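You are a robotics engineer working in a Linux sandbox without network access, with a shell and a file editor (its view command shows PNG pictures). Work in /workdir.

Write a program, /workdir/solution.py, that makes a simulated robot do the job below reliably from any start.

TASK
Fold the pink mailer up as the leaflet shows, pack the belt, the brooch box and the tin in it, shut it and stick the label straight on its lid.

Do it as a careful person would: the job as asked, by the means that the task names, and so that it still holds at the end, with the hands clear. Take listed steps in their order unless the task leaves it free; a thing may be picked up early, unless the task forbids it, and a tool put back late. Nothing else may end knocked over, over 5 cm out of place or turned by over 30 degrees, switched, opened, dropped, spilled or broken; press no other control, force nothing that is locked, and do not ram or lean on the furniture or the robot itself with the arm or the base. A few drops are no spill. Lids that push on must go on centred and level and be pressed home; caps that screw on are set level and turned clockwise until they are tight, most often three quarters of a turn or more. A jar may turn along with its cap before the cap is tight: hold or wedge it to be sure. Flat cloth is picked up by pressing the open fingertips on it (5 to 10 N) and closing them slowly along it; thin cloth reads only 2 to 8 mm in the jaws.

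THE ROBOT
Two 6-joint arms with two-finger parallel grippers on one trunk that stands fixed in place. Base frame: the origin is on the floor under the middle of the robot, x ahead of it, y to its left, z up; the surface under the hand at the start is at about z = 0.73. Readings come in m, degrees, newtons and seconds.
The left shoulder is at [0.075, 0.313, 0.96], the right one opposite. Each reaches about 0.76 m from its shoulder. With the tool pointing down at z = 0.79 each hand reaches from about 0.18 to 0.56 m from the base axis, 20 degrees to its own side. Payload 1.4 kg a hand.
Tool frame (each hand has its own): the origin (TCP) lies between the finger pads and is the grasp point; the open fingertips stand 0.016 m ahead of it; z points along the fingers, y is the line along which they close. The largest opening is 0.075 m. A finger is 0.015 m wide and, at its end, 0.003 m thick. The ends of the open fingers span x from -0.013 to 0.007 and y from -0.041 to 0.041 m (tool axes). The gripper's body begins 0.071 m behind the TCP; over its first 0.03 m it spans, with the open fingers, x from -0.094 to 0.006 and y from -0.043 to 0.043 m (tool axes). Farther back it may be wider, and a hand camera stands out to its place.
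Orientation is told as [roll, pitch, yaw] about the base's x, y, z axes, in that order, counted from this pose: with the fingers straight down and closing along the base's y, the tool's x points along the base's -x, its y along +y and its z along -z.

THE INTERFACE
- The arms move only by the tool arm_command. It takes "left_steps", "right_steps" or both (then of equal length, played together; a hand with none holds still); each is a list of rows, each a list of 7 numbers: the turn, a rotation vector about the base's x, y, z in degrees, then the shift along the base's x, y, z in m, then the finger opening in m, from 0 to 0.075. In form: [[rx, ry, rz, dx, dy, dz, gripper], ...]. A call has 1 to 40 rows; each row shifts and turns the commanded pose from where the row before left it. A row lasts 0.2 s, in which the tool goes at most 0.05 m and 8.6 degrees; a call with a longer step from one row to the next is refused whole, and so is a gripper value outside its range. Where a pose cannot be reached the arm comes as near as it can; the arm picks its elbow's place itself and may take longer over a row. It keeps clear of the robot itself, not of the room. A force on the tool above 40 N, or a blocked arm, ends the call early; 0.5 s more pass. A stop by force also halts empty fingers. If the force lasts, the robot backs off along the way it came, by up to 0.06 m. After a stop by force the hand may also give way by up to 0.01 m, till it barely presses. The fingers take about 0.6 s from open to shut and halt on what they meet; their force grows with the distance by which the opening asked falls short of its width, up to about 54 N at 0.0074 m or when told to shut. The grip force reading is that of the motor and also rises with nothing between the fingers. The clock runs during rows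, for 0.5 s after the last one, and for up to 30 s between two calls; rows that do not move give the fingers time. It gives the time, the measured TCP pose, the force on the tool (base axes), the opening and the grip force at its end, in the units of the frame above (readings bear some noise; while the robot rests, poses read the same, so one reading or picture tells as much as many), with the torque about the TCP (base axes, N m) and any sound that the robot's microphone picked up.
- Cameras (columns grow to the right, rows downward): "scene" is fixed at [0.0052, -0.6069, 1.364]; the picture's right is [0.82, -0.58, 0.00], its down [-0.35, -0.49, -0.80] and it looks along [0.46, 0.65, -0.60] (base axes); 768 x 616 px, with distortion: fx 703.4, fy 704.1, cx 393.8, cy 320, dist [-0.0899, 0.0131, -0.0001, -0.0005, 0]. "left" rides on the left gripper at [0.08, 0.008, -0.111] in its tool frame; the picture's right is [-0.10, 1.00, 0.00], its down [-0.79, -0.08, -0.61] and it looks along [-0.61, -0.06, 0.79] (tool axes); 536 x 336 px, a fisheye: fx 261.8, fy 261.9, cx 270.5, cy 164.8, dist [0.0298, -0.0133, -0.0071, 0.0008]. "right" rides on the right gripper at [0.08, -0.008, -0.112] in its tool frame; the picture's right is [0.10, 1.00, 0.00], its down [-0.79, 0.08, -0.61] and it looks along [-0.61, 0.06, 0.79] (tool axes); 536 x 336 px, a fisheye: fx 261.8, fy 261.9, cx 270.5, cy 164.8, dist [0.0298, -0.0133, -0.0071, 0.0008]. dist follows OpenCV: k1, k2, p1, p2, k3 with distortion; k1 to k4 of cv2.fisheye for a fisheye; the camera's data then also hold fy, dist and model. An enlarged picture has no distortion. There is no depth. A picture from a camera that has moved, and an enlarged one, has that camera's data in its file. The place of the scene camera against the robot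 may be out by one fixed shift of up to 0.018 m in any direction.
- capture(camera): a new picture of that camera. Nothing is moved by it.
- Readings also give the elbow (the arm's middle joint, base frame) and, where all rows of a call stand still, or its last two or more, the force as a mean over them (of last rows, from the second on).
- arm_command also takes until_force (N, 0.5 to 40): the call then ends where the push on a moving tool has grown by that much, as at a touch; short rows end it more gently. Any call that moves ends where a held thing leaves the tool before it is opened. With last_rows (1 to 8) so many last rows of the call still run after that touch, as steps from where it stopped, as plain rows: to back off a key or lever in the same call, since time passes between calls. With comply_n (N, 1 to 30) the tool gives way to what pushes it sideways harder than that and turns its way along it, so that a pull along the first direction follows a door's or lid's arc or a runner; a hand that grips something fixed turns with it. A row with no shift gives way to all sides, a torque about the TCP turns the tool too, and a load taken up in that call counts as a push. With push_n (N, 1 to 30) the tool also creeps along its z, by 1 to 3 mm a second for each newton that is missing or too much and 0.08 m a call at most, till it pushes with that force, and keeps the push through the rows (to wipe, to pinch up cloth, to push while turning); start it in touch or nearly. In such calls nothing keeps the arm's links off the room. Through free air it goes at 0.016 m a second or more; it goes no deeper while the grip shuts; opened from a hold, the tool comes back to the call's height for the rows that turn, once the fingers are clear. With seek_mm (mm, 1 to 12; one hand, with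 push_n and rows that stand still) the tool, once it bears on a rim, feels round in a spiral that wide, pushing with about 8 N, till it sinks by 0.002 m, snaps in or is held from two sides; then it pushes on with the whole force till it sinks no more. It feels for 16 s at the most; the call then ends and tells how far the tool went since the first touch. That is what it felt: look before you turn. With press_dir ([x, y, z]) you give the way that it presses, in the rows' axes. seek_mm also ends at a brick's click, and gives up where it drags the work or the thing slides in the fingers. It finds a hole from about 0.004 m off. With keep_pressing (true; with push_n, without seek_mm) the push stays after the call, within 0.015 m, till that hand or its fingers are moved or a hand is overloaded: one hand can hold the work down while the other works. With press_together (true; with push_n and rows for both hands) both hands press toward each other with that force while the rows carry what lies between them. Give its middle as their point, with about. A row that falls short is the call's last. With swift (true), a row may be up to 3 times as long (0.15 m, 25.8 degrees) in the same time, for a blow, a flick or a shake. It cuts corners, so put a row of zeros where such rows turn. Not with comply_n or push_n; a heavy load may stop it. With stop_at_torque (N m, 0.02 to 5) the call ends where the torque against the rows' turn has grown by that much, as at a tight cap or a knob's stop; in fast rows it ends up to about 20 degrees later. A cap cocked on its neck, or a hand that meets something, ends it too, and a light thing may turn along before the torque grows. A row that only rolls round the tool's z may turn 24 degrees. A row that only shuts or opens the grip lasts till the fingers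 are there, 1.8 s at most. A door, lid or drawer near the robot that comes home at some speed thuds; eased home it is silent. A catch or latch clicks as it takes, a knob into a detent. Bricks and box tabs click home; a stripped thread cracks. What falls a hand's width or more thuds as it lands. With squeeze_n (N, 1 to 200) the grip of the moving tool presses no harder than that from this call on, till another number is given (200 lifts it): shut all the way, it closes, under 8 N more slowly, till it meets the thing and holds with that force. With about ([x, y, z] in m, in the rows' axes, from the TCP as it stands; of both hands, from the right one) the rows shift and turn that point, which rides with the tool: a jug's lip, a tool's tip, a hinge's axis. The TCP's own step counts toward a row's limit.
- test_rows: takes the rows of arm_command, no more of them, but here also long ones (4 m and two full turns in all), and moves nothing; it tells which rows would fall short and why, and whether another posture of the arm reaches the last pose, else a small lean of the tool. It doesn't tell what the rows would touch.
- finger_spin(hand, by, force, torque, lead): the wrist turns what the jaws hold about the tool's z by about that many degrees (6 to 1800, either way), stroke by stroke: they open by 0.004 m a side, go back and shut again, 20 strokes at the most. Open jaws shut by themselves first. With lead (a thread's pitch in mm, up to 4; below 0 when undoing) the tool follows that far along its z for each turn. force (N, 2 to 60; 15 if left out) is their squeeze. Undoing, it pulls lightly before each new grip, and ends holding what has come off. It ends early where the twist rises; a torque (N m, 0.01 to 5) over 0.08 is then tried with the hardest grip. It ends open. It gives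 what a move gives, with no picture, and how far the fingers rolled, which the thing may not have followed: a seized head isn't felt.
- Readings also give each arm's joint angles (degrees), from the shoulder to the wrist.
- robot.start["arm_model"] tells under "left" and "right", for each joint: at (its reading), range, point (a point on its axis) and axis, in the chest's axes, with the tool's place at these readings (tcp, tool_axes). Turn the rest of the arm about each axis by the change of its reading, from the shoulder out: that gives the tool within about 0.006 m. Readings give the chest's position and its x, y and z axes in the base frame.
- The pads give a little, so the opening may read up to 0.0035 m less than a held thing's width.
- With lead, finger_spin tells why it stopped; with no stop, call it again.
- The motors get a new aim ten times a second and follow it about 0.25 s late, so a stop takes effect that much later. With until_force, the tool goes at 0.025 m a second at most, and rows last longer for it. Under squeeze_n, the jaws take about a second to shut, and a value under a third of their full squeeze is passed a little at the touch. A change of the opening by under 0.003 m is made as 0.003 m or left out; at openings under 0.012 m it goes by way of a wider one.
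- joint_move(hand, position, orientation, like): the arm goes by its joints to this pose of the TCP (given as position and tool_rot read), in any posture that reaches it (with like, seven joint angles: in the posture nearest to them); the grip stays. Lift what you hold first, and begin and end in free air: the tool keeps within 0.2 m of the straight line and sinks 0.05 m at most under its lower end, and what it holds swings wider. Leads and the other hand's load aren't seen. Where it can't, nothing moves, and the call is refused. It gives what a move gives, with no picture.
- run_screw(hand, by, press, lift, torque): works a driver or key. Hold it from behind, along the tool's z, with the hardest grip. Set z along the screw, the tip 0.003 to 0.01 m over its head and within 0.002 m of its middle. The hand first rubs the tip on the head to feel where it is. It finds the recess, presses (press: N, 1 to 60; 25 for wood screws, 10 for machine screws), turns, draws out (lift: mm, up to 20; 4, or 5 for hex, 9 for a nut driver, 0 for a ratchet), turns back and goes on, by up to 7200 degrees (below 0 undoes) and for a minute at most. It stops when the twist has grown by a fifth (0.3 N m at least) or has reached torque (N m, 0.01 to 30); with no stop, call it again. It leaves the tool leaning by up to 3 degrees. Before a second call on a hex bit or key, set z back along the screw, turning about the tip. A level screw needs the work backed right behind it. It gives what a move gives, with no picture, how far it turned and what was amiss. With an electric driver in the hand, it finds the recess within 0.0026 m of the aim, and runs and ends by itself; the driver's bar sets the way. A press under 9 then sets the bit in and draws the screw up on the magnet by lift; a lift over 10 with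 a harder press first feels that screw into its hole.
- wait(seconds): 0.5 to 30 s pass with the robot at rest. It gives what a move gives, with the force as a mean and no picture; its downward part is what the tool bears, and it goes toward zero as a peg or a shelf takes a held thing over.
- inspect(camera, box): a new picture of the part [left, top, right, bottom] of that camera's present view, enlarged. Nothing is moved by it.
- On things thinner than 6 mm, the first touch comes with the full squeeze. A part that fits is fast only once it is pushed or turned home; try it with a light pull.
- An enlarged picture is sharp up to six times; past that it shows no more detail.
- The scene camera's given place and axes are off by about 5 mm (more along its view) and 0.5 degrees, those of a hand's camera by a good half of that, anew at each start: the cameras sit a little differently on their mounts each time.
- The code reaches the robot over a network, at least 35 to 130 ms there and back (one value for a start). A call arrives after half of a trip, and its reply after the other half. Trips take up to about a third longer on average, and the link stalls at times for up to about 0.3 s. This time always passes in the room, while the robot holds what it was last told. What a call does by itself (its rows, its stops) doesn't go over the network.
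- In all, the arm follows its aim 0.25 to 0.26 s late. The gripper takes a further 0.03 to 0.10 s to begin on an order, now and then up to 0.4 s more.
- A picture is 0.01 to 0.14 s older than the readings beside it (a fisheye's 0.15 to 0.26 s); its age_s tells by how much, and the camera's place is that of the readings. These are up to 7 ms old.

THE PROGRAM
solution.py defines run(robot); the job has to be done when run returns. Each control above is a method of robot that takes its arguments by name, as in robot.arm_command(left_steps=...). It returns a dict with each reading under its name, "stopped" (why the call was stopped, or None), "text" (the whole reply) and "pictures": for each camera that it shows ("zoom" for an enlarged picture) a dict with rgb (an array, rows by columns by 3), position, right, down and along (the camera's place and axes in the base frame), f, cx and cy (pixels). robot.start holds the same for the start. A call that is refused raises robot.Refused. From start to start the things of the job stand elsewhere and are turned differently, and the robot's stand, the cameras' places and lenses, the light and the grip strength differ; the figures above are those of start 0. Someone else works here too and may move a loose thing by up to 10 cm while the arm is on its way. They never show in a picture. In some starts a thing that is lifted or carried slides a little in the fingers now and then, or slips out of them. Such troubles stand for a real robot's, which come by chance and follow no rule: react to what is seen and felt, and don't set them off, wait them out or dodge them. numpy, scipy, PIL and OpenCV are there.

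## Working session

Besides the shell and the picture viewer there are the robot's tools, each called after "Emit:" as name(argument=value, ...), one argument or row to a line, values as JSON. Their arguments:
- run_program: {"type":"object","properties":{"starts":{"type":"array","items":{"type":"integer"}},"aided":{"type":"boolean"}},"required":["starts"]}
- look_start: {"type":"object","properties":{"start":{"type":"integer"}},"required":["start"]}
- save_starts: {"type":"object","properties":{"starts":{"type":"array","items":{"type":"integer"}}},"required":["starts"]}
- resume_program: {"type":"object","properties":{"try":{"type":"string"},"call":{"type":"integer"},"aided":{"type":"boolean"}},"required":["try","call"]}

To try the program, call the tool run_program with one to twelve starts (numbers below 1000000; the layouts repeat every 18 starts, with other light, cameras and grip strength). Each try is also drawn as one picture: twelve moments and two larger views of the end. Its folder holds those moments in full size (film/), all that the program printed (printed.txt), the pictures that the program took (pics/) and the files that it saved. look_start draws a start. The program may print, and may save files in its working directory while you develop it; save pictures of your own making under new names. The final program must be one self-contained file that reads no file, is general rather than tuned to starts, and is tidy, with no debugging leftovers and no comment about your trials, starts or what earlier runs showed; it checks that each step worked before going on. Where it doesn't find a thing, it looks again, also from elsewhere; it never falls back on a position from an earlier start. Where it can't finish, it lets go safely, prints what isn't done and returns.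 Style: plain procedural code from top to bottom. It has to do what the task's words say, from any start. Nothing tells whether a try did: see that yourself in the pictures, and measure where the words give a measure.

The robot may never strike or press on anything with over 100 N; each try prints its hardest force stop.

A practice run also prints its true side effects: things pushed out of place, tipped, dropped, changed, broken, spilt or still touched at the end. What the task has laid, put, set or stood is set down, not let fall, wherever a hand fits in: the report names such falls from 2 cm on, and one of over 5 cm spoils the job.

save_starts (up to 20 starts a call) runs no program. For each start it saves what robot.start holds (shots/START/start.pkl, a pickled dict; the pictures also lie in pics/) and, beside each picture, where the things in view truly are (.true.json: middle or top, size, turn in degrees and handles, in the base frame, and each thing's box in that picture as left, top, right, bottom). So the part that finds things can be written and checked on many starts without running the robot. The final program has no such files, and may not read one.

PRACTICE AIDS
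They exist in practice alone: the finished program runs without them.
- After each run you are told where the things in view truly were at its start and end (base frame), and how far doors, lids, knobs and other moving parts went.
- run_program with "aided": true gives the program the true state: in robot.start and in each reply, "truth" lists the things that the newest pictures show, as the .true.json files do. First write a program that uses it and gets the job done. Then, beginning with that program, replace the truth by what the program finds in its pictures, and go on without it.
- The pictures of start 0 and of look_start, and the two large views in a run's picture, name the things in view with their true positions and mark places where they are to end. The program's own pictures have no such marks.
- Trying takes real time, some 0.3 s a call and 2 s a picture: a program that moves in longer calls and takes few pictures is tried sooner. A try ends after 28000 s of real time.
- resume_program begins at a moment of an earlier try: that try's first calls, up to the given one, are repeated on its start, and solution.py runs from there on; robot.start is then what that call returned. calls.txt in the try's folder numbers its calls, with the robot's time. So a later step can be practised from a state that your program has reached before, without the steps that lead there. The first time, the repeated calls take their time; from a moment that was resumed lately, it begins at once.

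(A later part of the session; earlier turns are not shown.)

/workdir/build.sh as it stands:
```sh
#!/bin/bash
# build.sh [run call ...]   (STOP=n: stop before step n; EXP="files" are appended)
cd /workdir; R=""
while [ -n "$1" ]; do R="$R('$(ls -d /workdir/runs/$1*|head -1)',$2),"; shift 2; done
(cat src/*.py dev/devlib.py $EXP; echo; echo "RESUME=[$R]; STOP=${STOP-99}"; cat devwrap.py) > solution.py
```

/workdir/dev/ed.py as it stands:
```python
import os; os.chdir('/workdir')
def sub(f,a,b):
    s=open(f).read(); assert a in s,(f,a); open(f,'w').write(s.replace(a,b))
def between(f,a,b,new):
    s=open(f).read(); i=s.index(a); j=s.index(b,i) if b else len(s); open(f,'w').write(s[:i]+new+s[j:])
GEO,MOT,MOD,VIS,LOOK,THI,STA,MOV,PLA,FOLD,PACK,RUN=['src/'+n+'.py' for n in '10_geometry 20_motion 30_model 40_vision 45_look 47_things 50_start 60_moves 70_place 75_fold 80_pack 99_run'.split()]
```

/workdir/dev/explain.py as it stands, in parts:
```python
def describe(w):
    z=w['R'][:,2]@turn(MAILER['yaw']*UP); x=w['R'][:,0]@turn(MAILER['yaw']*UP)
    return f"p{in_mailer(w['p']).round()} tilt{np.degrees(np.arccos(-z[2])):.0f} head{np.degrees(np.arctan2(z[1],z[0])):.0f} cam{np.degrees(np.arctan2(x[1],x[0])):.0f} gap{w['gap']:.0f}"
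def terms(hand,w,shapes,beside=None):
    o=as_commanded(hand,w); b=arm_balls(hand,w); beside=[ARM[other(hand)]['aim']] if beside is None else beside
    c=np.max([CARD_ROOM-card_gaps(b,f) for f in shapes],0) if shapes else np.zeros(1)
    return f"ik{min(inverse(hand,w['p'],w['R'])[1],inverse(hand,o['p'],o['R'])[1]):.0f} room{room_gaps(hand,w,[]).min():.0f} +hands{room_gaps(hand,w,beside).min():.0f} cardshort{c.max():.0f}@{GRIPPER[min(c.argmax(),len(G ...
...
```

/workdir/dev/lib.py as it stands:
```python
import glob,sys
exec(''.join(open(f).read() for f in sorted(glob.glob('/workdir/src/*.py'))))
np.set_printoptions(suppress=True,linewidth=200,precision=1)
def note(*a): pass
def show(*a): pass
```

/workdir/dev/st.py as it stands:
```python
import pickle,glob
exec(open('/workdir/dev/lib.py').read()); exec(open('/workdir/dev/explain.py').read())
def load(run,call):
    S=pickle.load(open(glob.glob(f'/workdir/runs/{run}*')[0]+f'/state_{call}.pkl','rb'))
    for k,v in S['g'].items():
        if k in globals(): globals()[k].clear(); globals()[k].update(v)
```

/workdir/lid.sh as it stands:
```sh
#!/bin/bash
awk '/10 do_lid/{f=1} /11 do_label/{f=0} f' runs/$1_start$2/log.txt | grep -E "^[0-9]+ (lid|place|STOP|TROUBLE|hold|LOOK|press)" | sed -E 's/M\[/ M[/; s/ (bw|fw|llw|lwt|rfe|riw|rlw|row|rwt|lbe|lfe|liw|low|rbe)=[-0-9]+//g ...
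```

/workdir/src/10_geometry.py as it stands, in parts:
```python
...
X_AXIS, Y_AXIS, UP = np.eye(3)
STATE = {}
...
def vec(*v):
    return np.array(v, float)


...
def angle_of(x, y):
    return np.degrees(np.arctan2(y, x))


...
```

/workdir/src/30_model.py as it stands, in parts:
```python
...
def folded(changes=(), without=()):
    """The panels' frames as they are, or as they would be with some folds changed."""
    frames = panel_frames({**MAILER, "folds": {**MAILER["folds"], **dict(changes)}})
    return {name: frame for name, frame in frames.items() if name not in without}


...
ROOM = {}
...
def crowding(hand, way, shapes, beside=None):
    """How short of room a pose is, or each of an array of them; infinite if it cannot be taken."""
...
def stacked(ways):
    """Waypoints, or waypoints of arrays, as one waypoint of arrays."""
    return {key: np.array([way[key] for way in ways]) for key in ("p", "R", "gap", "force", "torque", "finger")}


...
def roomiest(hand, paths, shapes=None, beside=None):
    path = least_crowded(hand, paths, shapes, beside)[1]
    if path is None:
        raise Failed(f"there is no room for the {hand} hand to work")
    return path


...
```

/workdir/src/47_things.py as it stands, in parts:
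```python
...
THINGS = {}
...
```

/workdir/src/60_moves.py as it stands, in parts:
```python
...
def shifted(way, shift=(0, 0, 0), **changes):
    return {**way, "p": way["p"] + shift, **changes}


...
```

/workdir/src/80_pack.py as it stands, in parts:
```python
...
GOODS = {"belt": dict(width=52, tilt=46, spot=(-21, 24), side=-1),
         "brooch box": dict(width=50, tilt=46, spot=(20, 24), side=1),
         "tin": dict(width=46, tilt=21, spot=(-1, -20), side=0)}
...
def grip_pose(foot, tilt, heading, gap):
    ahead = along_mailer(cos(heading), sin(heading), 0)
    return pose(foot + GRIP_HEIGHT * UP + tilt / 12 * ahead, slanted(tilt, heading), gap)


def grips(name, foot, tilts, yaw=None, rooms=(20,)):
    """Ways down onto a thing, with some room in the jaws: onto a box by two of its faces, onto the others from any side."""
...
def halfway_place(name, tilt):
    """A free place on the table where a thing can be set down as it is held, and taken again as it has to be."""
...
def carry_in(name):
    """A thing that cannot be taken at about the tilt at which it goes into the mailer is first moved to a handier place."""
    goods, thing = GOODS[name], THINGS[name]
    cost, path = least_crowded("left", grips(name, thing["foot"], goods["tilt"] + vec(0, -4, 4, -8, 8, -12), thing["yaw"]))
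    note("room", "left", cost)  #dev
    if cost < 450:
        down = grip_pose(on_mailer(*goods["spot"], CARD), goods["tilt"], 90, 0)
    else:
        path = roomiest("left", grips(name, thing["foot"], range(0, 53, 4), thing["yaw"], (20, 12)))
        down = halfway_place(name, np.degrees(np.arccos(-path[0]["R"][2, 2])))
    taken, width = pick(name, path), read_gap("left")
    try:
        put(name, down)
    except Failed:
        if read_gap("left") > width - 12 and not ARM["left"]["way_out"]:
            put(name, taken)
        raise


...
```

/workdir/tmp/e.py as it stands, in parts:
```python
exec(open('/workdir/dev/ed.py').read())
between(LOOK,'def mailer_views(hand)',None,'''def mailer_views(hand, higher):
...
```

```bash
cd /workdir && cat > tmp/g1.py <<'EOF'
exec(open('/workdir/dev/st.py').read())
import time
load('102_start92',1136)
STATE.setdefault("caution",0)
STATE["at work on"]=("tray",*GOODS); ROOM.pop("belt",None)
print(THINGS['belt'],THINGS['tray'])
foot=vec(188.6,492,736.4)
res=[]
t=time.time()
for room in (20,12):
  for tilt in range(0,70,4):
    for heading in range(0,360,10):
        way=grip_pose(foot,tilt,heading,52+room)
        path=[shifted(way,55*UP),shifted(way,20*UP),way]
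        c=crowding("left",stacked(path),[folded()])
        if np.isfinite(c).any(): res.append((c.max(),room,tilt,heading,c))
print(time.time()-t)
res.sort(key=lambda r:(r[0],np.sort(r[4])[1]))
for r in res[:25]:
    way=grip_pose(foot,r[2],r[3],52+r[1])
    print(r, terms('left',way,[folded()]), '|', terms('left',shifted(way,55*UP),[folded()]))
EOF
python3 tmp/g1.py; sed -n 1,171p src/10_geometry.py | grep -n -A25 "def inverse"; grep -n "JOINT_LOW\|JOINT_HIGH" src/10_geometry.py
```

```text
{'foot': array([189.7, 495.9, 736.4]), 'yaw': np.float64(0.0), 'clearness': np.float32(0.45767832)} {'foot': array([237.2, 427.7, 730.4]), 'yaw': np.float64(34.36465294979622), 'clearness': np.float32(0.56808823)}
13.98722505569458
(np.float64(311.5487516852508), 12, 0, 60, array([225.6, 306.3, 311.5])) ik35 room6 +hands6 cardshort-16@[ 4.  2. -3.] | ik39 room9 +hands9 cardshort-71@[ 4.  2. -3.]
(np.float64(386.8608506988592), 20, 0, 60, array([303. , 386.9, 382.9])) ik35 room4 +hands4 cardshort-16@[ 4.  2. -3.] | ik39 room7 +hands7 cardshort-71@[ 4.  2. -3.]
(np.float64(inf), 20, 0, 120, array([ 0.,  0., inf])) ik41 room-10 +hands-10 cardshort-16@[ 4.  2. -3.] | ik45 room28 +hands28 cardshort-71@[ 4.  2. -3.]
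(np.float64(inf), 12, 0, 120, array([ 0.,  0., inf])) ik41 room-10 +hands-10 cardshort-16@[ 4.  2. -3.] | ik45 room25 +hands25 cardshort-71@[ 4.  2. -3.]
(np.float64(inf), 20, 0, 110, array([0. , 0.5, inf])) ik41 room-11 +hands-11 cardshort-16@[ 4.  2. -3.] | ik44 room37 +hands37 cardshort-71@[ 4.  2. -3.]
(np.float64(inf), 12, 0, 110, array([0. , 0.5, inf])) ik41 room-11 +hands-11 cardshort-16@[ 4.  2. -3.] | ik44 room33 +hands33 cardshort-71@[ 4.  2. -3.]
(np.float64(inf), 20, 0, 100, array([0. , 3.1, inf])) ik40 room-12 +hands-12 cardshort-16@[ 4.  2. -3.] | ik44 room45 +hands45 cardshort-71@[ 4.  2. -3.]
(np.float64(inf), 12, 0, 100, array([0. , 3.1, inf])) ik40 room-12 +hands-12 cardshort-16@[ 4.  2. -3.] | ik44 room41 +hands41 cardshort-71@[ 4.  2. -3.]
(np.float64(inf), 20, 0, 130, array([4.1, 3.2, inf])) ik41 room-9 +hands-9 cardshort-16@[ 4.  2. -3.] | ik45 room18 +hands18 cardshort-71@[ 4.  2. -3.]
(np.float64(inf), 20, 0, 80, array([0. , 6.9, inf])) ik38 room-12 +hands-12 cardshort-16@[ 4.  2. -3.] | ik42 room29 +hands29 cardshort-71@[ 4.  2. -3.]
(np.float64(inf), 12, 0, 80, array([0. , 6.9, inf])) ik38 room-12 +hands-12 cardshort-16@[ 4.  2. -3.] | ik42 room29 +hands29 cardshort-71@[ 4.  2. -3.]
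(np.float64(inf), 20, 0, 90, array([0. , 7.9, inf])) ik39 room-13 +hands-13 cardshort-16@[ 4.  2. -3.] | ik43 room39 +hands39 cardshort-71@[ 4.  2. -3.]
(np.float64(inf), 12, 0, 90, array([0. , 7.9, inf])) ik39 room-13 +hands-13 cardshort-16@[ 4.  2. -3.] | ik43 room37 +hands37 cardshort-71@[ 4.  2. -3.]
(np.float64(inf), 12, 0, 70, array([1.1, 8.5, inf])) ik37 room-3 +hands-3 cardshort-16@[ 4.  2. -3.] | ik40 room19 +hands19 cardshort-71@[ 4.  2. -3.]
(np.float64(inf), 20, 0, 70, array([ 3.4, 13.6,  inf])) ik37 room-3 +hands-3 cardshort-16@[ 4.  2. -3.] | ik40 room18 +hands18 cardshort-71@[ 4.  2. -3.]
(np.float64(inf), 12, 0, 130, array([27.3,  3.2,  inf])) ik41 room-9 +hands-9 cardshort-16@[ 4.  2. -3.] | ik45 room16 +hands16 cardshort-71@[ 4.  2. -3.]
(np.float64(inf), 20, 4, 120, array([  0. , 105.8,   inf])) ik37 room-20 +hands-20 cardshort-15@[ 4.  2. -3.] | ik41 room28 +hands28 cardshort-70@[ 4.  2. -3.]
(np.float64(inf), 12, 4, 120, array([  0. , 105.8,   inf])) ik37 room-20 +hands-20 cardshort-15@[ 4.  2. -3.] | ik41 room25 +hands25 cardshort-70@[ 4.  2. -3.]
(np.float64(inf), 20, 4, 110, array([  0. , 123.8,   inf])) ik37 room-20 +hands-20 cardshort-15@[ 4.  2. -3.] | ik40 room37 +hands37 cardshort-70@[ 4.  2. -3.]
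(np.float64(inf), 12, 4, 110, array([  0. , 123.8,   inf])) ik37 room-20 +hands-20 cardshort-15@[ 4.  2. -3.] | ik40 room34 +hands34 cardshort-70@[ 4.  2. -3.]
(np.float64(inf), 12, 4, 70, array([ 41.4, 127.2,   inf])) ik34 room-9 +hands-9 cardshort-15@[ 4.  2. -3.] | ik38 room15 +hands15 cardshort-70@[ 4.  2. -3.]
(np.float64(inf), 20, 4, 130, array([  2.9, 144.1,   inf])) ik37 room-19 +hands-19 cardshort-15@[ 4.  2. -3.] | ik41 room19 +hands19 cardshort-70@[ 4.  2. -3.]
(np.float64(inf), 20, 4, 70, array([ 51.6, 144.7,   inf])) ik34 room-9 +hands-9 cardshort-15@[ 4.  2. -3.] | ik38 room14 +hands14 cardshort-70@[ 4.  2. -3.]
(np.float64(inf), 20, 4, 100, array([  0. , 148.1,   inf])) ik36 room-21 +hands-21 cardshort-15@[ 4.  2. -3.] | ik40 room45 +hands45 cardshort-70@[ 4.  2. -3.]
(np.float64(inf), 12, 4, 100, array([  0. , 148.1,   inf])) ik36 room-21 +hands-21 cardshort-15@[ 4.  2. -3.] | ik40 room42 +hands42 cardshort-70@[ 4.  2. -3.]
135:def inverse(hand, p, R):
136-    """Joint angles for a pose, and how far they keep from their limits (below 0: out of reach)."""
137-    s = SIDE[hand]
138-    x, z = R[..., 0], R[..., 2]
139-    centre = p - HAND * z - ROLL_OFFSET * x - SHOULDER[hand]
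140-    out = unit(centre * (1, 1, 0))
141-    across = cross(UP, out)
142-    link = unit(z - across * dot(z, across))
143-    wrist = centre - WRIST * link
144-    r, h = dot(wrist, out) - 20, wrist[..., 2:]
145-    span = np.hypot(r, h)
146-    bend = np.arccos(np.clip((UPPER_ARM ** 2 + span ** 2 - FOREARM ** 2) / (2 * UPPER_ARM * span), -1, 1))
147-    a1 = angle_of(r, h) + np.degrees(bend)
148-    a2 = angle_of(r - UPPER_ARM * cos(a1), h - UPPER_ARM * sin(a1))
149-    a3 = angle_of(dot(link, out), link[..., 2:])
150-    k = cross(link, across)
151-    q = np.concatenate([s * angle_of(out[..., :1], out[..., 1:2]), 90 - a1, a1 - a2 + ELBOW_BEND,
152-                        wrap(a2 - a3 - ELBOW_BEND), 90 - s * angle_of(dot(z, link), dot(z, across)),
153-                        s * angle_of(-dot(x, k), -dot(x, cross(z, k)))], -1)
154-    return q, np.concatenate([q - JOINT_LOW, JOINT_HIGH - q, UPPER_ARM + FOREARM - span], -1).min(-1)
155-
156-
157-def jacobian(hand, q, point=None):
158-    """Shift (mm) and turn (degrees) of a point on the tool for a degree of each joint."""
159-    p, _, joint_axes, points = forward(hand, q)
160-    levers = (p if point is None else point)[..., None, :] - points
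107:JOINT_LOW = vec(-148, -88, ELBOW_BEND, -88, 2, -118)
108:JOINT_HIGH = vec(173, 118, 175, 88, 178, 118)
154:    return q, np.concatenate([q - JOINT_LOW, JOINT_HIGH - q, UPPER_ARM + FOREARM - span], -1).min(-1)
```

```bash
cd /workdir && cat > tmp/g1.py <<'EOF'
exec(open('/workdir/dev/st.py').read())
import time
load('102_start92',1136)
STATE.setdefault("caution",0)
STATE["at work on"]=("tray",*GOODS); ROOM.pop("belt",None)
for foot in (vec(188.6,492,736.4),vec(180,485,736.4),vec(175,460,736.4)):
  res=[]
  for room in (20,):
    for tilt in range(-28,1,4):
      for heading in range(0,360,10):
        way=grip_pose(foot,tilt,heading,52+room)
        path=[shifted(way,55*UP),shifted(way,20*UP),way]
        c=crowding("left",stacked(path),[folded()])
        if np.isfinite(c).any(): res.append((c.max(),room,tilt,heading,c))
  res.sort(key=lambda r:(r[0],-r[2]))
  for r in res[:8]:
    way=grip_pose(foot,r[2],r[3],52+r[1])
    print(r, terms('left',way,[folded()]))
  print()
for tilt in (-4,-8,-12,-16,-20,-24):
    w=halfway_place('belt',tilt); print(tilt,w['p'],describe(w))
EOF
python3 tmp/g1.py
```

```text
(np.float64(0.0), 20, -20, 80, array([0., 0., 0.])) ik47 room20 +hands20 cardshort-13@[-7.  2. -3.]
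(np.float64(0.0), 20, -20, 90, array([0., 0., 0.])) ik44 room21 +hands21 cardshort-13@[-7.  2. -3.]
(np.float64(0.0), 20, -20, 100, array([0., 0., 0.])) ik42 room21 +hands21 cardshort-13@[-7.  2. -3.]
(np.float64(0.0), 20, -20, 110, array([0., 0., 0.])) ik41 room21 +hands21 cardshort-13@[-7.  2. -3.]
(np.float64(0.0), 20, -20, 120, array([0., 0., 0.])) ik40 room21 +hands21 cardshort-13@[-7.  2. -3.]
(np.float64(0.0), 20, -24, 100, array([0., 0., 0.])) ik38 room21 +hands21 cardshort-13@[-7.  2. -3.]
(np.float64(0.0), 20, -24, 110, array([0., 0., 0.])) ik36 room21 +hands21 cardshort-13@[-7.  2. -3.]
(np.float64(0.0), 20, -24, 120, array([0., 0., 0.])) ik35 room21 +hands21 cardshort-13@[-7.  2. -3.]

(np.float64(0.0), 20, -20, 100, array([0., 0., 0.])) ik44 room20 +hands20 cardshort-13@[-7.  2. -3.]
(np.float64(0.0), 20, -20, 110, array([0., 0., 0.])) ik42 room21 +hands21 cardshort-13@[-7.  2. -3.]
(np.float64(0.0), 20, -24, 100, array([0., 0., 0.])) ik39 room21 +hands21 cardshort-13@[-7.  2. -3.]
(np.float64(0.0), 20, -24, 110, array([0., 0., 0.])) ik38 room21 +hands21 cardshort-13@[-7.  2. -3.]
(np.float64(0.0), 20, -28, 100, array([0., 0., 0.])) ik35 room20 +hands20 cardshort-11@[-79.  14. -70.]
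(np.float64(0.0), 20, -28, 110, array([0., 0., 0.])) ik33 room20 +hands20 cardshort-11@[-79.  14. -70.]
(np.float64(0.22113426195309593), 20, -20, 90, array([0. , 0. , 0.2])) ik46 room20 +hands20 cardshort-13@[-7.  2. -3.]
(np.float64(1.7472863738195676), 20, -24, 90, array([0. , 0. , 1.7])) ik42 room19 +hands19 cardshort-13@[-7.  2. -3.]

(np.float64(289.56414291495173), 20, -12, 80, array([289.6,  14.3, 139.4])) ik40 room9 +hands9 cardshort-14@[-7.  2. -3.]
(np.float64(291.82294509819195), 20, -16, 80, array([291.8,   1.4,  34.3])) ik43 room15 +hands15 cardshort-14@[-7.  2. -3.]
(np.float64(298.6407955208817), 20, -20, 80, array([298.6,   0. ,   1.3])) ik47 room19 +hands19 cardshort-13@[-7.  2. -3.]
(np.float64(309.1352316820768), 20, -24, 80, array([309.1,   0. ,  13.9])) ik47 room17 +hands17 cardshort-13@[-7.  2. -3.]
(np.float64(318.81014697789954), 20, -28, 80, array([318.8,   0. ,  83.2])) ik43 room13 +hands13 cardshort-11@[-79.  14. -70.]
(np.float64(359.5924876728802), 20, -8, 80, array([292.4,  45. , 359.6])) ik36 room3 +hands3 cardshort-15@[-7.  2. -3.]
(np.float64(inf), 20, 0, 80, array([347.2, 418.1,   inf])) ik30 room-13 +hands-13 cardshort-16@[ 4.  2. -3.]
(np.float64(inf), 20, -4, 80, array([309.1, 119.9,   inf])) ik33 room-5 +hands-5 cardshort-15@[-7.  2. -3.]

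-4 [430.1 239.9 736.4] p[-208.  136.    6.] tilt4 head-90 cam-90 gap72
-8 [429.8 239.8 736.4] p[-208.  136.    6.] tilt8 head-90 cam-90 gap72
-12 [429.5 239.7 736.4] p[-208.  135.    6.] tilt12 head-90 cam-90 gap72
-16 [429.2 239.6 736.4] p[-208.  135.    6.] tilt16 head-90 cam-90 gap72
-20 [429.  239.2 736.4] p[-207.  135.    6.] tilt20 head-80 cam-80 gap72
-24 [428.8 238.8 736.4] p[-207.  134.    6.] tilt24 head-70 cam-70 gap72
```

```bash
cd /workdir && cp -r src old/src_103 && python3 - <<'EOF'
exec(open('/workdir/dev/ed.py').read())
sub(PACK,'''        path = roomiest("left", grips(name, thing["foot"], range(0, 53, 4), thing["yaw"], (20, 12)))
        down = halfway_place(name, np.degrees(np.arccos(-path[0]["R"][2, 2])))''','''        path = roomiest("left", grips(name, thing["foot"], np.r_[0:53:4, -4:-25:-4], thing["yaw"], (20, 12)))
        down = halfway_place(name, angle_of(-path[0]["R"][2, 2], -path[0]["R"][2, 0]))''')
EOF
grep -n -A3 "def angle_of" src/10_geometry.py
for d in runs/10[0-2]_start*; do s=$(awk '/10 do_lid/{print prev} /LOOK/{prev=$0}' $d/log.txt | grep -oE " (tuck|t)=[0-9]+" | tr '\n' ' '); n=$(awk '/10 do_lid/{f=1} /11 do_label/{f=0} f' $d/log.txt | grep -c LOOK); echo "$d $s looks=$n"; done; ./lid.sh 102 92 | head -50
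```

```text
67:def angle_of(x, y):
68-    return np.degrees(np.arctan2(y, x))
69-
70-
runs/100_start64  looks=0
runs/101_start64  looks=0
runs/102_start82  looks=1
runs/102_start83  t=68  looks=1
runs/102_start84  looks=1
runs/102_start85  looks=1
runs/102_start86  t=67  looks=1
runs/102_start87  looks=1
runs/102_start88  looks=1
runs/102_start89  looks=0
runs/102_start90  looks=1
runs/102_start91  looks=1
runs/102_start92  looks=1
runs/102_start93  looks=1
1917 place 131.1 [365.3 3.4 730.4] -74.2 0
1917 hold left 487.2
1927 press l aim [-70. -61.5 3.8] is [-65.8 -59. 6.6] M[364 1 731] -74 t0
1940 lid 44.1 lag -5.8 extra 0.0 r aim [ -0. 39.2 165.2] is [ 3.2 36.8 158.1] M[364 1 731] -74 t0 l=3 t=96
1943 lid 44.1 lag -6.7 extra 0.0 r aim [ 0. 39.2 155.6] is [ 2.4 35.7 147.2] M[364 1 731] -74 t0 l=5 t=111
1946 lid 33.9 lag -5.2 extra 0.0 r aim [ 0. 38.7 145.9] is [ 2.7 34.3 138.7] M[364 1 731] -74 t0 l=3 t=126
1949 lid 34.3 lag -7.2 extra 0.0 r aim [ 0. 24.3 141.5] is [ 1.3 18.1 135.1] M[364 1 731] -74 t0 l=12 t=124
1952 lid 34.3 lag -4.2 extra 0.0 r aim [ 0. 11. 134.5] is [ 2.1 7.8 131. ] M[363 -1 731] -75 t0 l=19 t=124
1955 lid 34.7 lag -0.3 extra 0.0 r aim [ 0. -0.7 125.4] is [ 1.8 -1.1 125.5] M[362 -1 731] -75 t0 l=26 t=124
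1958 lid 37.8 lag 5.1 extra 0.0 r aim [ 0. -10.5 114.3] is [ 2.2 -7.1 118.2] M[362 -1 731] -76 t0 l=30 t=125
1961 lid 38.2 lag 4.6 extra 0.3 r aim [ 0. -10.5 114.3] is [ 2.3 -7.5 117.8] M[362 -1 731] -76 t0 l=31 t=124
1964 lid 38.2 lag 3.9 extra 0.6 r aim [ 0. -10.5 114.3] is [ 1.8 -8. 117.4] M[362 -1 731] -76 t0 l=31 t=124
1967 lid 38.2 lag 4.7 extra 0.9 r aim [ 0. -18. 101.7] is [ 1. -16.5 106.5] M[362 -1 731] -76 t0 l=41 t=124
1970 lid 38.2 lag 2.2 extra 1.2 r aim [ 0. -18. 101.7] is [ 0.9 -18.6 105. ] M[362 -1 731] -76 t0 l=43 t=123
1973 lid 39.4 lag -8.2 extra 1.3 r aim [ -0. -22.2 90.8] is [ 1.5 -30.1 86.1] M[362 -1 731] -76 t0 l=61 t=115
1976 lid 42.9 lag -11.6 extra 0.8 r aim [ 0. -23.1 81.8] is [ 1.7 -34.2 74.3] M[363 -1 731] -75 t0 l=71 t=105
1979 lid 45.6 lag -3.8 extra 0.0 r aim [ 0. -22.2 74.1] is [ 0.3 -28. 72.2] M[370 2 731] -76 t0 l=71 t=103
1982 lid 42.9 lag -2.2 extra 0.0 r aim [ 0. -34.8 81.7] is [ 5.9 -33.8 78.9] M[368 1 731] -76 t0 l=72 t=103
1985 lid 49.9 lag -2.5 extra 0.0 r aim [ 0. -39.8 83.8] is [ 6.1 -36.5 80.3] M[368 1 731] -76 t0 l=74 t=102
1988 lid 62.0 lag -1.8 extra 0.0 r aim [ 0. -46.5 81.4] is [ 5.1 -41.6 78.3] M[367 0 731] -77 t0 l=75 t=101
1991 lid 62.0 lag -2.3 extra 0.0 r aim [ 0. -48.1 74. ] is [ 4.9 -43.6 71.1] M[367 0 731] -77 t0 l=81 t=98
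1994 lid 62.0 lag -3.6 extra 0.0 r aim [ -0. -49. 64.] is [ 4.7 -44.5 60.4] M[367 0 731] -77 t0 l=91 t=88
2001 lid end r aim [ -0. -49. 64.] is [ 5. -44.8 59.9] M[367 0 731] -77 t0 l=91 t=88
2028 LOOK 6 c=0.97 moved 4.4,2.4,-2.5 l:91 t:83 | err -0.2,-0.2,1.0 | M[367 0 731] -77 t0awk: fatal: cannot open file `runs/100_start64/log.txt' for reading: No such file or directory
awk: fatal: cannot open file `runs/100_start64/log.txt' for reading: No such file or directory
awk: fatal: cannot open file `runs/101_start64/log.txt' for reading: No such file or directory
awk: fatal: cannot open file `runs/101_start64/log.txt' for reading: No such file or directory
```

```bash
cd /workdir && ./build.sh && python3 -c "import ast;ast.parse(open('solution.py').read())"
```

```text
(no output)
```

Emit:
run_program(
  starts=[1016,1010],
  aided=true,
)

```text
start 1016: the program ran to its end; ended at 2070 s after 1784 calls; force stops 1, the hardest at 40 N; side effects: none; picture: runs/104_start1016/film.png
truly, at the start (base frame, m): pink mailer middle [0.501, -0.044, 0.731], turned -52.0 degrees; belt middle [0.577, 0.314, 0.744], turned 40.0 degrees; pink mailer inside top [0.504, -0.042, 0.733], turned -52.0 degrees; brooch box middle [0.525, 0.375, 0.744], turned 44.0 degrees; tin middle [0.473, 0.436, 0.744], turned 40.0 degrees; label middle [0.479, -0.348, 0.805], turned -80.0 degrees; label feeder middle [0.523, -0.34, 0.767], turned -80.0 degrees; order tray middle [0.525, 0.375, 0.736], turned 40.0 degrees; pink mailer right front ear middle [0.501, -0.181, 0.731], turned to -0.0 degrees (shut 90.0, open 0.0); pink mailer front wall middle [0.434, -0.096, 0.731], turned to 0.0 degrees (shut 90.0, open 0.0)
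truly, at the end (base frame, m): label middle [0.396, -0.048, 0.792], turned -90.0 degrees; label feeder middle [0.523, -0.34, 0.767], turned -80.0 degrees; pink mailer right wall top middle [0.397, -0.111, 0.793], turned to 89.1 degrees (shut 90.0, open 0.0); pink mailer right outer wall middle [0.397, -0.114, 0.762], turned to 89.5 degrees (shut 90.0, open 0.0); pink mailer right inner wall middle [0.397, -0.107, 0.763], turned to 90.2 degrees (shut 90.0, open 0.0); pink mailer right lid wing middle [0.398, -0.103, 0.768], turned to 89.8 degrees (shut 90.0, open 0.0); order tray middle [0.525, 0.375, 0.736], turned 40.0 degrees; pink mailer left wall top middle [0.398, 0.06, 0.793], turned to 88.6 degrees (shut 90.0, open 0.0); pink mailer left outer wall middle [0.398, 0.063, 0.762], turned to 89.5 degrees (shut 90.0, open 0.0); pink mailer front wall middle [0.343, -0.025, 0.762], turned to 89.2 degrees (shut 90.0, open 0.0); pink mailer tuck flap middle [0.346, -0.025, 0.761], turned to 88.2 degrees (shut 90.0, open 0.0); pink mailer left inner wall middle [0.398, 0.056, 0.763], turned to 90.7 degrees (shut 90.0, open 0.0); pink mailer lid middle [0.398, -0.025, 0.79], turned to 91.3 degrees (shut 90.0, open 0.0); pink mailer left lid wing middle [0.399, 0.051, 0.768], turned to 92.2 degrees (shut 90.0, open 0.0); pink mailer back wall middle [0.451, -0.026, 0.762], turned to 91.2 degrees (shut 90.0, open 0.0)
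truly, parts that move: pink mailer right front ear turns from 90 (shut) to 0 (open) degrees: -0 at the start, -8.2 to 160.1 on the way, 89.5 at the end; pink mailer front wall turns from 90 (shut) to 0 (open) degrees: 0 at the start, 0 to 138.9 on the way, 89.2 at the end; pink mailer left inner wall turns from 90 (shut) to 0 (open) degrees: 0 at the start, 0 to 102.9 on the way, 90.7 at the end; pink mailer left wall top turns from 90 (shut) to 0 (open) degrees: 0 at the start, -0.2 to 90.5 on the way, 88.6 at the end; pink mailer left outer wall turns from 90 (shut) to 0 (open) degrees: -0 at the start, -0.6 to 90.5 on the way, 89.5 at the end; pink mailer left back ear turns from 90 (shut) to 0 (open) degrees: 0 at the start, -8.7 to 160.7 on the way, 89.5 at the end; pink mailer left front ear turns from 90 (shut) to 0 (open) degrees: -0 at the start, -8.2 to 155.8 on the way, 89.5 at the end; pink mailer right outer wall turns from 90 (shut) to 0 (open) degrees: -0 at the start, -0 to 90.4 on the way, 89.5 at the end

start 1010: the program ran to its end; ended at 2692 s after 2074 calls; force stops 1, the hardest at 40 N; side effects: none; picture: runs/104_start1010/film.png
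truly, at the start (base frame, m): pink mailer middle [0.272, 0.052, 0.731], turned -105.0 degrees; belt middle [0.188, 0.49, 0.744], turned -145.0 degrees; pink mailer inside top [0.276, 0.051, 0.733], turned -105.0 degrees; brooch box middle [0.234, 0.425, 0.744], turned -141.0 degrees; tin middle [0.28, 0.36, 0.744], turned -145.0 degrees; label middle [0.34, -0.265, 0.805], turned -69.0 degrees; label feeder middle [0.382, -0.249, 0.767], turned -69.0 degrees; order tray middle [0.234, 0.425, 0.736], turned -145.0 degrees; yellow t-shirt middle [0.485, -0.475, 0.736], its own corners (two of the hem, then the upper outer ends) [[0.319, -0.599, 0.732], [0.651, -0.599, 0.732], [0.554, -0.496, 0.735], [0.416, -0.491, 0.735]], the middle of its top edge [0.485, -0.575, 0.736], 51% lying open; pink mailer left inner wall middle [0.322, 0.231, 0.731], turned to 0.0 degrees (shut 90.0, open 0.0); pink mailer left wall top middle [0.313, 0.199, 0.731], turned to 0.0 degrees (shut 90.0, open 0.0); pink mailer left front ear middle [0.221, 0.179, 0.731], turned to -0.0 degrees (shut 90.0, open 0.0); pink mailer left outer wall middle [0.304, 0.167, 0.731], turned to -0.0 degrees (shut 90.0, open 0.0); pink mailer right lid wing middle [0.408, -0.088, 0.731], turned to 0.0 degrees (shut 90.0, open 0.0); pink mailer left back ear middle [0.381, 0.135, 0.731], turned to 0.0 degrees (shut 90.0, open 0.0); pink mailer right inner wall middle [0.223, -0.128, 0.731], turned to 0.0 degrees (shut 90.0, open 0.0)
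truly, at the end (base frame, m): label middle [0.378, -0.023, 0.792], turned -80.0 degrees; order tray middle [0.234, 0.425, 0.736], turned -145.0 degrees; label feeder middle [0.382, -0.248, 0.767], turned -69.0 degrees; yellow t-shirt middle [0.485, -0.475, 0.736], its own corners (two of the hem, then the upper outer ends) [[0.319, -0.599, 0.732], [0.651, -0.599, 0.732], [0.554, -0.496, 0.735], [0.416, -0.491, 0.735]], the middle of its top edge [0.485, -0.575, 0.736], 51% lying open; pink mailer left wall top middle [0.355, 0.09, 0.793], turned to 88.6 degrees (shut 90.0, open 0.0); pink mailer left outer wall middle [0.354, 0.094, 0.762], turned to 89.5 degrees (shut 90.0, open 0.0); pink mailer left inner wall middle [0.356, 0.087, 0.763], turned to 90.8 degrees (shut 90.0, open 0.0); pink mailer left lid wing middle [0.357, 0.082, 0.768], turned to 90.3 degrees (shut 90.0, open 0.0); pink mailer right wall top middle [0.387, -0.077, 0.793], turned to 89.6 degrees (shut 90.0, open 0.0); pink mailer right outer wall middle [0.387, -0.08, 0.762], turned to 89.5 degrees (shut 90.0, open 0.0); pink mailer right inner wall middle [0.386, -0.073, 0.763], turned to 89.8 degrees (shut 90.0, open 0.0); pink mailer right lid wing middle [0.386, -0.069, 0.768], turned to 89.0 degrees (shut 90.0, open 0.0); pink mailer lid middle [0.371, 0.007, 0.79], turned to 91.3 degrees (shut 90.0, open 0.0); pink mailer front wall middle [0.317, -0.003, 0.762], turned to 89.2 degrees (shut 90.0, open 0.0); pink mailer back wall middle [0.423, 0.017, 0.762], turned to 91.2 degrees (shut 90.0, open 0.0)
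truly, parts that move: pink mailer left inner wall turns from 90 (shut) to 0 (open) degrees: 0 at the start, 0 to 109 on the way, 90.8 at the end; pink mailer left wall top turns from 90 (shut) to 0 (open) degrees: 0 at the start, -0.2 to 97.2 on the way, 88.6 at the end; pink mailer left front ear turns from 90 (shut) to 0 (open) degrees: -0 at the start, -8.2 to 163 on the way, 89.5 at the end; pink mailer left outer wall turns from 90 (shut) to 0 (open) degrees: -0 at the start, -0 to 90.6 on the way, 89.5 at the end; pink mailer right lid wing turns from 90 (shut) to 0 (open) degrees: 0 at the start, -0.7 to 156.4 on the way, 89 at the end; pink mailer left back ear turns from 90 (shut) to 0 (open) degrees: 0 at the start, -12 to 160.7 on the way, 89.5 at the end; pink mailer right inner wall turns from 90 (shut) to 0 (open) degrees: 0 at the start, 0 to 105.3 on the way, 89.8 at the end; pink mailer right wall top turns from 90 (shut) to 0 (open) degrees: 0 at the start, -0.1 to 98.4 on the way, 89.6 at the end
```

```bash
cd /workdir; grep "=====" runs/104_start1016/log.txt; awk '/8 do_left_flaps/{f=1} /10 do_lid/{f=0} f' runs/104_start1016/log.txt | sed -E 's/ (bw|fw|lwt|rfe|riw|row|rwt|lbe|lfe|liw|low|rbe)=[-0-9]+//g; s/ +/ /g' | cut -c1-150; ./lid.sh 104 1016; echo; grep -E "STOP|TROUBLE" runs/104_start101[06]/log.txt | cut -c1-200
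```

```text
0 ===== 0 get_ready t=0 real=0
165 ===== 1 do_front_wall t=183 real=116
348 ===== 2 do_back_wall t=412 real=233
457 ===== 3 do_right_ears t=566 real=329
610 ===== 4 do_left_ears t=730 real=467
759 ===== 5 do_left_side t=893 real=629
873 ===== 6 do_right_side t=1029 real=743
983 ===== 7 do_packing t=1168 real=842
1242 ===== 8 do_left_flaps t=1489 real=1003
1436 ===== 9 do_right_wing t=1686 real=1169
1551 ===== 10 do_lid t=1822 real=1263
1660 ===== 11 do_label t=1937 real=1364
1784 ===== 12  t=2070 real=1465
1242 ===== 8 do_left_flaps t=1489 real=1003
1242 place 45.4 [402.8 -28.9 730.6] -88.3 0
1254 settle right 3 [-1. -0.5 -1.2]
1264 settle right 3 [-1.2 -0.8 -0.7]
1266 pinched 2.2 r aim [63. 54.4 92.5] is [62.1 56.6 93.2] M[396 -22 731] -87 t0 t=1
1280 LOOK 3 c=0.94 moved -1.4,2.3,0.8 l:-1 | err -2.9,0.5,1.6 | M[396 -22 732] -87 t0 t=1
1292 settle left 3 [-2.2 -1.7 0.5]
1302 settle left 3 [-1.7 0.8 -1.7]
1304 pinched 2.2 l aim [-35. 55.6 187.5] is [-34.2 57. 189. ] M[397 -22 732] -87 t0 llw=-1
1307 tuck turned 2.2 l aim [-35. 35.3 173.6] is [-34.9 34. 174.4] M[397 -22 733] -87 t2 llw=-1 l=1 t=71
1313 plan left 0.0
1327 settle left 3 [-0.1 0.9 0.1]
1331 lag -11 r 43 extra 0.0 moved [ 0. -2. -0.] M[398 -21 732] -87 t1 llw=-1 l=1 t=60
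1333 lag 2 r 40 extra -0.6 moved [-1. -2. -0.] M[397 -21 732] -87 t0 llw=-1 l=1 t=60
1335 lag 13 r 37 extra -0.5 moved [-2. -1. -0.] M[397 -21 732] -87 t0 llw=-1 l=1 t=62
1337 lag 9 r 36 extra 0.4 moved [-4. -0. 0.] M[397 -22 732] -87 t0 llw=-1 l=1 t=65
1339 lag 14 r 35 extra 1.1 moved [-4. -1. 0.] M[397 -22 732] -87 t0 llw=-1 l=2 t=75
1341 lag 2 r 37 extra 2.4 moved [-5. 0. -0.] M[397 -22 732] -87 t0 llw=-1 l=2 t=90
1343 lag -20 r 53 extra 2.6 moved [-5. 0. 0.] M[397 -22 732] -87 t0 llw=-1 l=2 t=123
1345 lag -11 r 59 extra 0.1 moved [-4. 0. 0.] M[398 -21 732] -87 t0 llw=-1 l=1 t=123
1347 tuck l aim [-30.3 11.5 148.9] is [-42. 2.8 131.6] M[398 -21 732] -87 t0 llw=-1 l=1 t=123
1361 LOOK 3 c=0.95 moved -0.5,2.8,-1.7 l:-2 t:59 | err -1.6,0.1,1.0 | M[399 -20 732] -88 t0 rlw=-1 t=56
1361 plan left 57.4
1375 settle left 3 [ 0. 1. -1.3]
1379 lag -8 r 43 extra 0.0 moved [ 3. -1. -1.] M[398 -21 732] -87 t1 llw=11 t=56
1381 lag 5 r 41 extra -0.7 moved [-0. -1. -0.] M[397 -22 732] -86 t0 llw=12 rlw=1 t=56
1383 lag 1 r 42 extra -0.2 moved [-1. -0. -0.] M[397 -22 732] -86 t0 llw=27 rlw=2
1385 lag 1 r 42 extra -0.0 moved [-1. 0. -0.] M[397 -22 732] -86 t0 llw=41 rlw=2
1387 lag 5 r 39 extra 0.1 moved [-2. 0. -0.] M[397 -22 732] -86 t0 llw=53 rlw=2
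1389 lag 3 r 41 extra 0.9 moved [-3. 0. -0.] M[397 -22 732] -86 t0 llw=70 rlw=1
1391 lag 0 r 40 extra 1.5 moved [-3. 0. -0.] M[397 -22 732] -86 t0 llw=88 rlw=1
1393 lag -0 r 41 extra 1.5 moved [-3. 0. -0.] M[397 -22 732] -86 t0 llw=104 rlw=1 t=56
1395 lag -2 r 38 extra 1.5 moved [-3. 0. 0.] M[397 -22 732] -86 t0 llw=123 rlw=1 t=56
1397 lag -2 r 37 extra 0.9 moved [-3. 0. 0.] M[397 -22 732] -87 t0 llw=138 rlw=1 t=56
1399 lag 1 r 38 extra 0.5 moved [-3. 0. 0.] M[398 -21 732] -87 t0 llw=150 t=56
1401 lag 0 r 38 extra 0.7 moved [-4. 0. 0.] M[398 -21 732] -87 t0 llw=168 t=56
1403 left lid wing l aim [-38.7 36.7 116.2] is [-42.8 37.9 112.3] M[399 -21 732] -87 t0 llw=167 t=56
1436 LOOK 6 c=0.96 moved 2.7,-0.3,-0.0 l:-1 t:56 llw:94 | err 0.1,-0.1,-0.1 | M[399 -21 731] -87 t0 llw=95
1436 saved
1436 ===== 9 do_right_wing t=1686 real=1169
1436 place 59.5 [407.7 -29.6 730.6] -89.2 0
1448 settle left 3 [-0.2 -0.7 3.2]
1458 settle left 3 [-0.5 -1.5 0.9]
1460 pinched 2.2 l aim [-35. 37.3 178.3] is [-36.5 37.7 177.2] M[399 -20 732] -88 t0 llw=95 l=-1 t=56
1476 LOOK 3 c=0.95 moved -0.1,-4.4,0.8 l:-1 | err 1.1,-3.6,0.7 | M[398 -20 731] -87 t0 llw=95 l=-1 t=56
1476 plan right 52.8
1490 settle right 3 [1.3 0.2 0.3]
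1494 lag -6 r 41 extra 0.0 moved [ 2. 1. -0.] M[398 -20 731] -87 t0 llw=95 l=-1 rlw=20 t=56
1496 lag 1 r 42 extra -0.7 moved [ 1. 1. -0.] M[397 -20 731] -87 t0 llw=95 l=-1 rlw=26 t=56
1498 lag -1 r 41 extra -0.6 moved [ 0. 0. -0.] M[397 -20 731] -87 t0 llw=95 l=-1 rlw=42 t=56
1500 lag -3 r 44 extra -0.7 moved [ 1. 1. -0.] M[397 -20 731] -87 t0 llw=95 l=-1 rlw=56 t=56
1502 lag -1 r 40 extra -0.7 moved [-0. -1. -0.] M[397 -20 732] -87 t0 llw=95 l=-1 rlw=66 t=56
1504 lag 3 r 41 extra -0.7 moved [-1. -1. 0.] M[397 -20 731] -87 t0 llw=95 l=-1 rlw=76 t=56
1506 lag 1 r 43 extra -0.2 moved [-1. -1. 1.] M[397 -20 731] -87 t0 llw=95 l=-1 rlw=90 t=56
1508 lag 0 r 44 extra -0.1 moved [-1. -1. 0.] M[397 -20 732] -87 t0 llw=95 l=-1 rlw=103 t=56
1510 lag -1 r 42 extra -0.0 moved [-1. -1. 0.] M[397 -20 732] -87 t0 llw=95 l=-1 rlw=116 t=56
1512 lag 2 r 42 extra -0.3 moved [-1. -1. 0.] M[397 -20 732] -87 t0 llw=95 l=-1 rlw=128 t=56
1514 lag -0 r 42 extra 0.2 moved [-1. -1. 1.] M[397 -20 732] -87 t0 llw=95 l=-1 rlw=144 t=56
1516 lag 0 r 42 extra 0.1 moved [-1. -1. 0.] M[397 -20 732] -87 t0 llw=95 l=-1 rlw=159 t=57
1518 right lid wing r aim [ 39.1 38.8 116.4] is [ 39.1 39.2 114.8] M[397 -20 732] -87 t0 llw=95 l=-1 rlw=160 t=57
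1551 LOOK 6 c=0.95 moved -0.9,3.2,-1.1 l:-0 t:55 rlw:92 | err 0.2,0.6,0.6 | M[397 -20 731] -88 t0 llw=95 rlw=90
1551 saved
1551 place 73.0 [406.4 -28.6 730.6] -89.5 0
1551 hold left 104.9
1561 press l aim [-25. -61.5 2.9] is [-25.8 -58.5 3.4] M[401 -21 731] -88 t0
1576 lid 44.4 lag -7.7 extra 0.0 r aim [ 0. 39.2 165.2] is [ 0.6 36.9 156.2] M[401 -21 731] -88 t0 l=4 t=105
1579 lid 44.4 lag -4.8 extra 0.0 r aim [ 0. 39.2 155.6] is [ 0.9 36.2 149.3] M[401 -21 731] -88 t0 l=6 t=113
1582 lid 33.7 lag -5.1 extra 0.0 r aim [ 0. 38.7 145.9] is [ 0.8 35.2 139.2] M[401 -21 731] -88 t0 l=6 t=130
1585 lid 34.0 lag -5.6 extra 0.0 r aim [ 0. 24.3 141.5] is [ 1.9 19.8 134.4] M[400 -23 731] -89 t0 l=15 t=129
1588 lid 34.0 lag -3.4 extra 0.0 r aim [ 0. 11. 134.5] is [ 2.1 9.3 129.4] M[400 -24 732] -90 t0 l=23 t=129
1591 lid 35.2 lag -0.0 extra 0.0 r aim [ -0. -0.7 125.4] is [ 2. 0.7 122.9] M[400 -24 732] -90 t0 l=30 t=127
1594 lid 37.0 lag 2.7 extra 0.0 r aim [ 0. -10.5 114.3] is [ 2.1 -7.4 114.9] M[400 -24 731] -90 t0 l=37 t=125
1597 lid 38.1 lag 5.3 extra 0.2 r aim [ 0. -18. 101.7] is [ 1.5 -14.8 105.9] M[400 -24 731] -90 t0 l=45 t=123
1600 lid 38.1 lag 3.6 extra 0.5 r aim [ 0. -18. 101.7] is [ 1.6 -16. 104.8] M[400 -24 731] -90 t0 l=47 t=122
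1603 lid 41.4 lag -4.4 extra 0.7 r aim [ 0. -22.2 90.8] is [ 1.5 -26.5 88.3] M[400 -24 731] -90 t0 l=62 t=112
1606 lid 42.2 lag -9.2 extra 0.4 r aim [ 0. -23.1 81.8] is [ 2.1 -30.3 75.1] M[401 -23 731] -90 t0 l=73 t=104
1609 lid 45.5 lag -5.7 extra 0.0 r aim [ 0. -22.2 74.1] is [ 1.2 -27.8 70.1] M[403 -23 731] -90 t0 l=76 t=101
1612 lid 42.5 lag -4.4 extra 0.0 r aim [ 0. -34.8 81.7] is [ 3.6 -34.5 77. ] M[400 -24 731] -90 t0 l=76 t=101
1615 lid 50.0 lag -3.5 extra 0.0 r aim [ 0. -39.8 83.8] is [ 2.9 -37.4 79.5] M[400 -24 731] -90 t0 l=78 t=100
1618 lid 61.8 lag -2.3 extra 0.0 r aim [ 0. -46.5 81.4] is [ 2.3 -41. 77.7] M[400 -25 731] -90 t0 l=79 t=99
1621 lid 61.8 lag -0.5 extra 0.0 r aim [ 0. -48.1 74. ] is [ 2.3 -42. 72.7] M[400 -25 731] -90 t0 l=83 t=96
1624 lid 61.8 lag 0.1 extra 0.0 r aim [ 0. -49. 64.] is [ 2. -42.5 64.1] M[400 -25 731] -90 t0 l=90 t=89
1633 lid end r aim [ 0. -49. 64.] is [ 1.8 -42.5 63.6] M[400 -25 731] -90 t0 l=91 t=88
1660 LOOK 6 c=0.97 moved 3.7,0.5,-2.2 l:86 t:87 | err -1.2,-1.7,0.5 | M[400 -25 731] -90 t0

runs/104_start1010/log.txt:304 STOP stopped in row 8 (right hand): the force on the tool passed its limit 
runs/104_start1010/log.txt:319 STOP stopped in row 1 (right hand): the arm was blocked (hand on something 
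runs/104_start1016/log.txt:931 STOP stopped in row 2 (right hand): the force on the tool passed its limit 
```

```bash
cd /workdir && awk '/7 do_packing/{f=1} /8 do_left/{f=0} f' runs/104_start1010/log.txt | sed -E 's/ (bw|fw|lwt|rfe|riw|row|rwt|lbe|lfe|liw|low|rbe)=[-0-9]+//g; s/ +/ /g' | cut -c1-130 | grep -E "room|grip|down|belt\["; diff <(head -1500 runs/103_start1016/calls.txt | grep -v -E "capture|inspect" | awk '{print $2,$4}' | head -400) <(grep -v -E "capture|inspect" runs/104_start1016/calls.txt | awk '{print $2,$4}'| head -400) | head -10
```

```text
1161 room left inf
1179 grip 51.0 l aim [-514.3 -60.1 12. ] is [-513.3 -61.2 11.4] M[365 6 731] -75 t0
1191 down l aim [-209.3 115.4 5. ] is [-209.2 118.8 3.1] M[365 6 731] -75 t0 llw=-1 l=2
1191 belt[-208. 127. 8.] -145 t1 brooch box[-438. -23. 14.] -141 t0 tin[-364. 5. 14.] -145 t0
1223 room left 8.4
1239 grip 51.0 l aim [-210.1 127.6 6. ] is [-210.9 129.1 7. ] M[365 6 731] -75 t0 llw=-1 l=2
1259 down l aim [-21. 27.8 8. ] is [-23. 28.4 11.3] M[365 6 731] -75 t0 l=2
1259 belt[-23. 26. 11.] -145 t1 brooch box[-437. -20. 14.] -141 t0 tin[-362. 8. 14.] -145 t0
1272 belt[-46. 26. 11.] -146 t0 brooch box[-437. -20. 14.] -141 t0 tin[-362. 8. 14.] -145 t0
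1307 room left inf
1327 grip 49.5 l aim [-439.1 -24.4 12. ] is [-438. -27.6 9.6] M[365 6 731] -75 t0 llw=-1
1339 down l aim [-208. 119.4 5. ] is [-208.3 122.3 2.3] M[365 6 731] -75 t0 llw=-1 l=2
1339 belt[-46. 26. 11.] -146 t0 brooch box[-208. 128. 8.] -76 t0 tin[-362. 8. 14.] -145 t0
1371 room left 8.4
1389 grip 49.7 l aim [-209.5 126.4 6. ] is [-208.2 130.6 5.7] M[365 6 731] -75 t0 llw=-1 l=2
1409 down l aim [20. 27.8 8. ] is [15.7 28.1 9.7] M[365 6 731] -75 t0 l=2
1409 belt[-45. 27. 11.] -146 t0 brooch box[16. 22. 11.] -75 t1 tin[-362. 8. 14.] -145 t0
1424 belt[-45. 27. 11.] -146 t0 brooch box[43. 28. 11.] -68 t0 tin[-362. 8. 14.] -145 t0
1459 room left 19.6
1479 grip 44.9 l aim [-365.6 5.1 12. ] is [-364.8 3. 10.7] M[365 6 731] -75 t0 llw=-1
1499 down l aim [ -1. -18.2 8. ] is [ -4. -20.7 8.5] M[365 6 731] -75 t0
1499 belt[-46. 26. 11.] -146 t0 brooch box[42. 27. 11.] -68 t0 tin[ -5. -22. 11.] 174 t1
1c1
< 0.2 test_rows
---
> 0.1 test_rows
3,4c3,4
< 2.2 joint_move
< 2.3 test_rows
---
> 2.1 joint_move
> 2.2 test_rows
```

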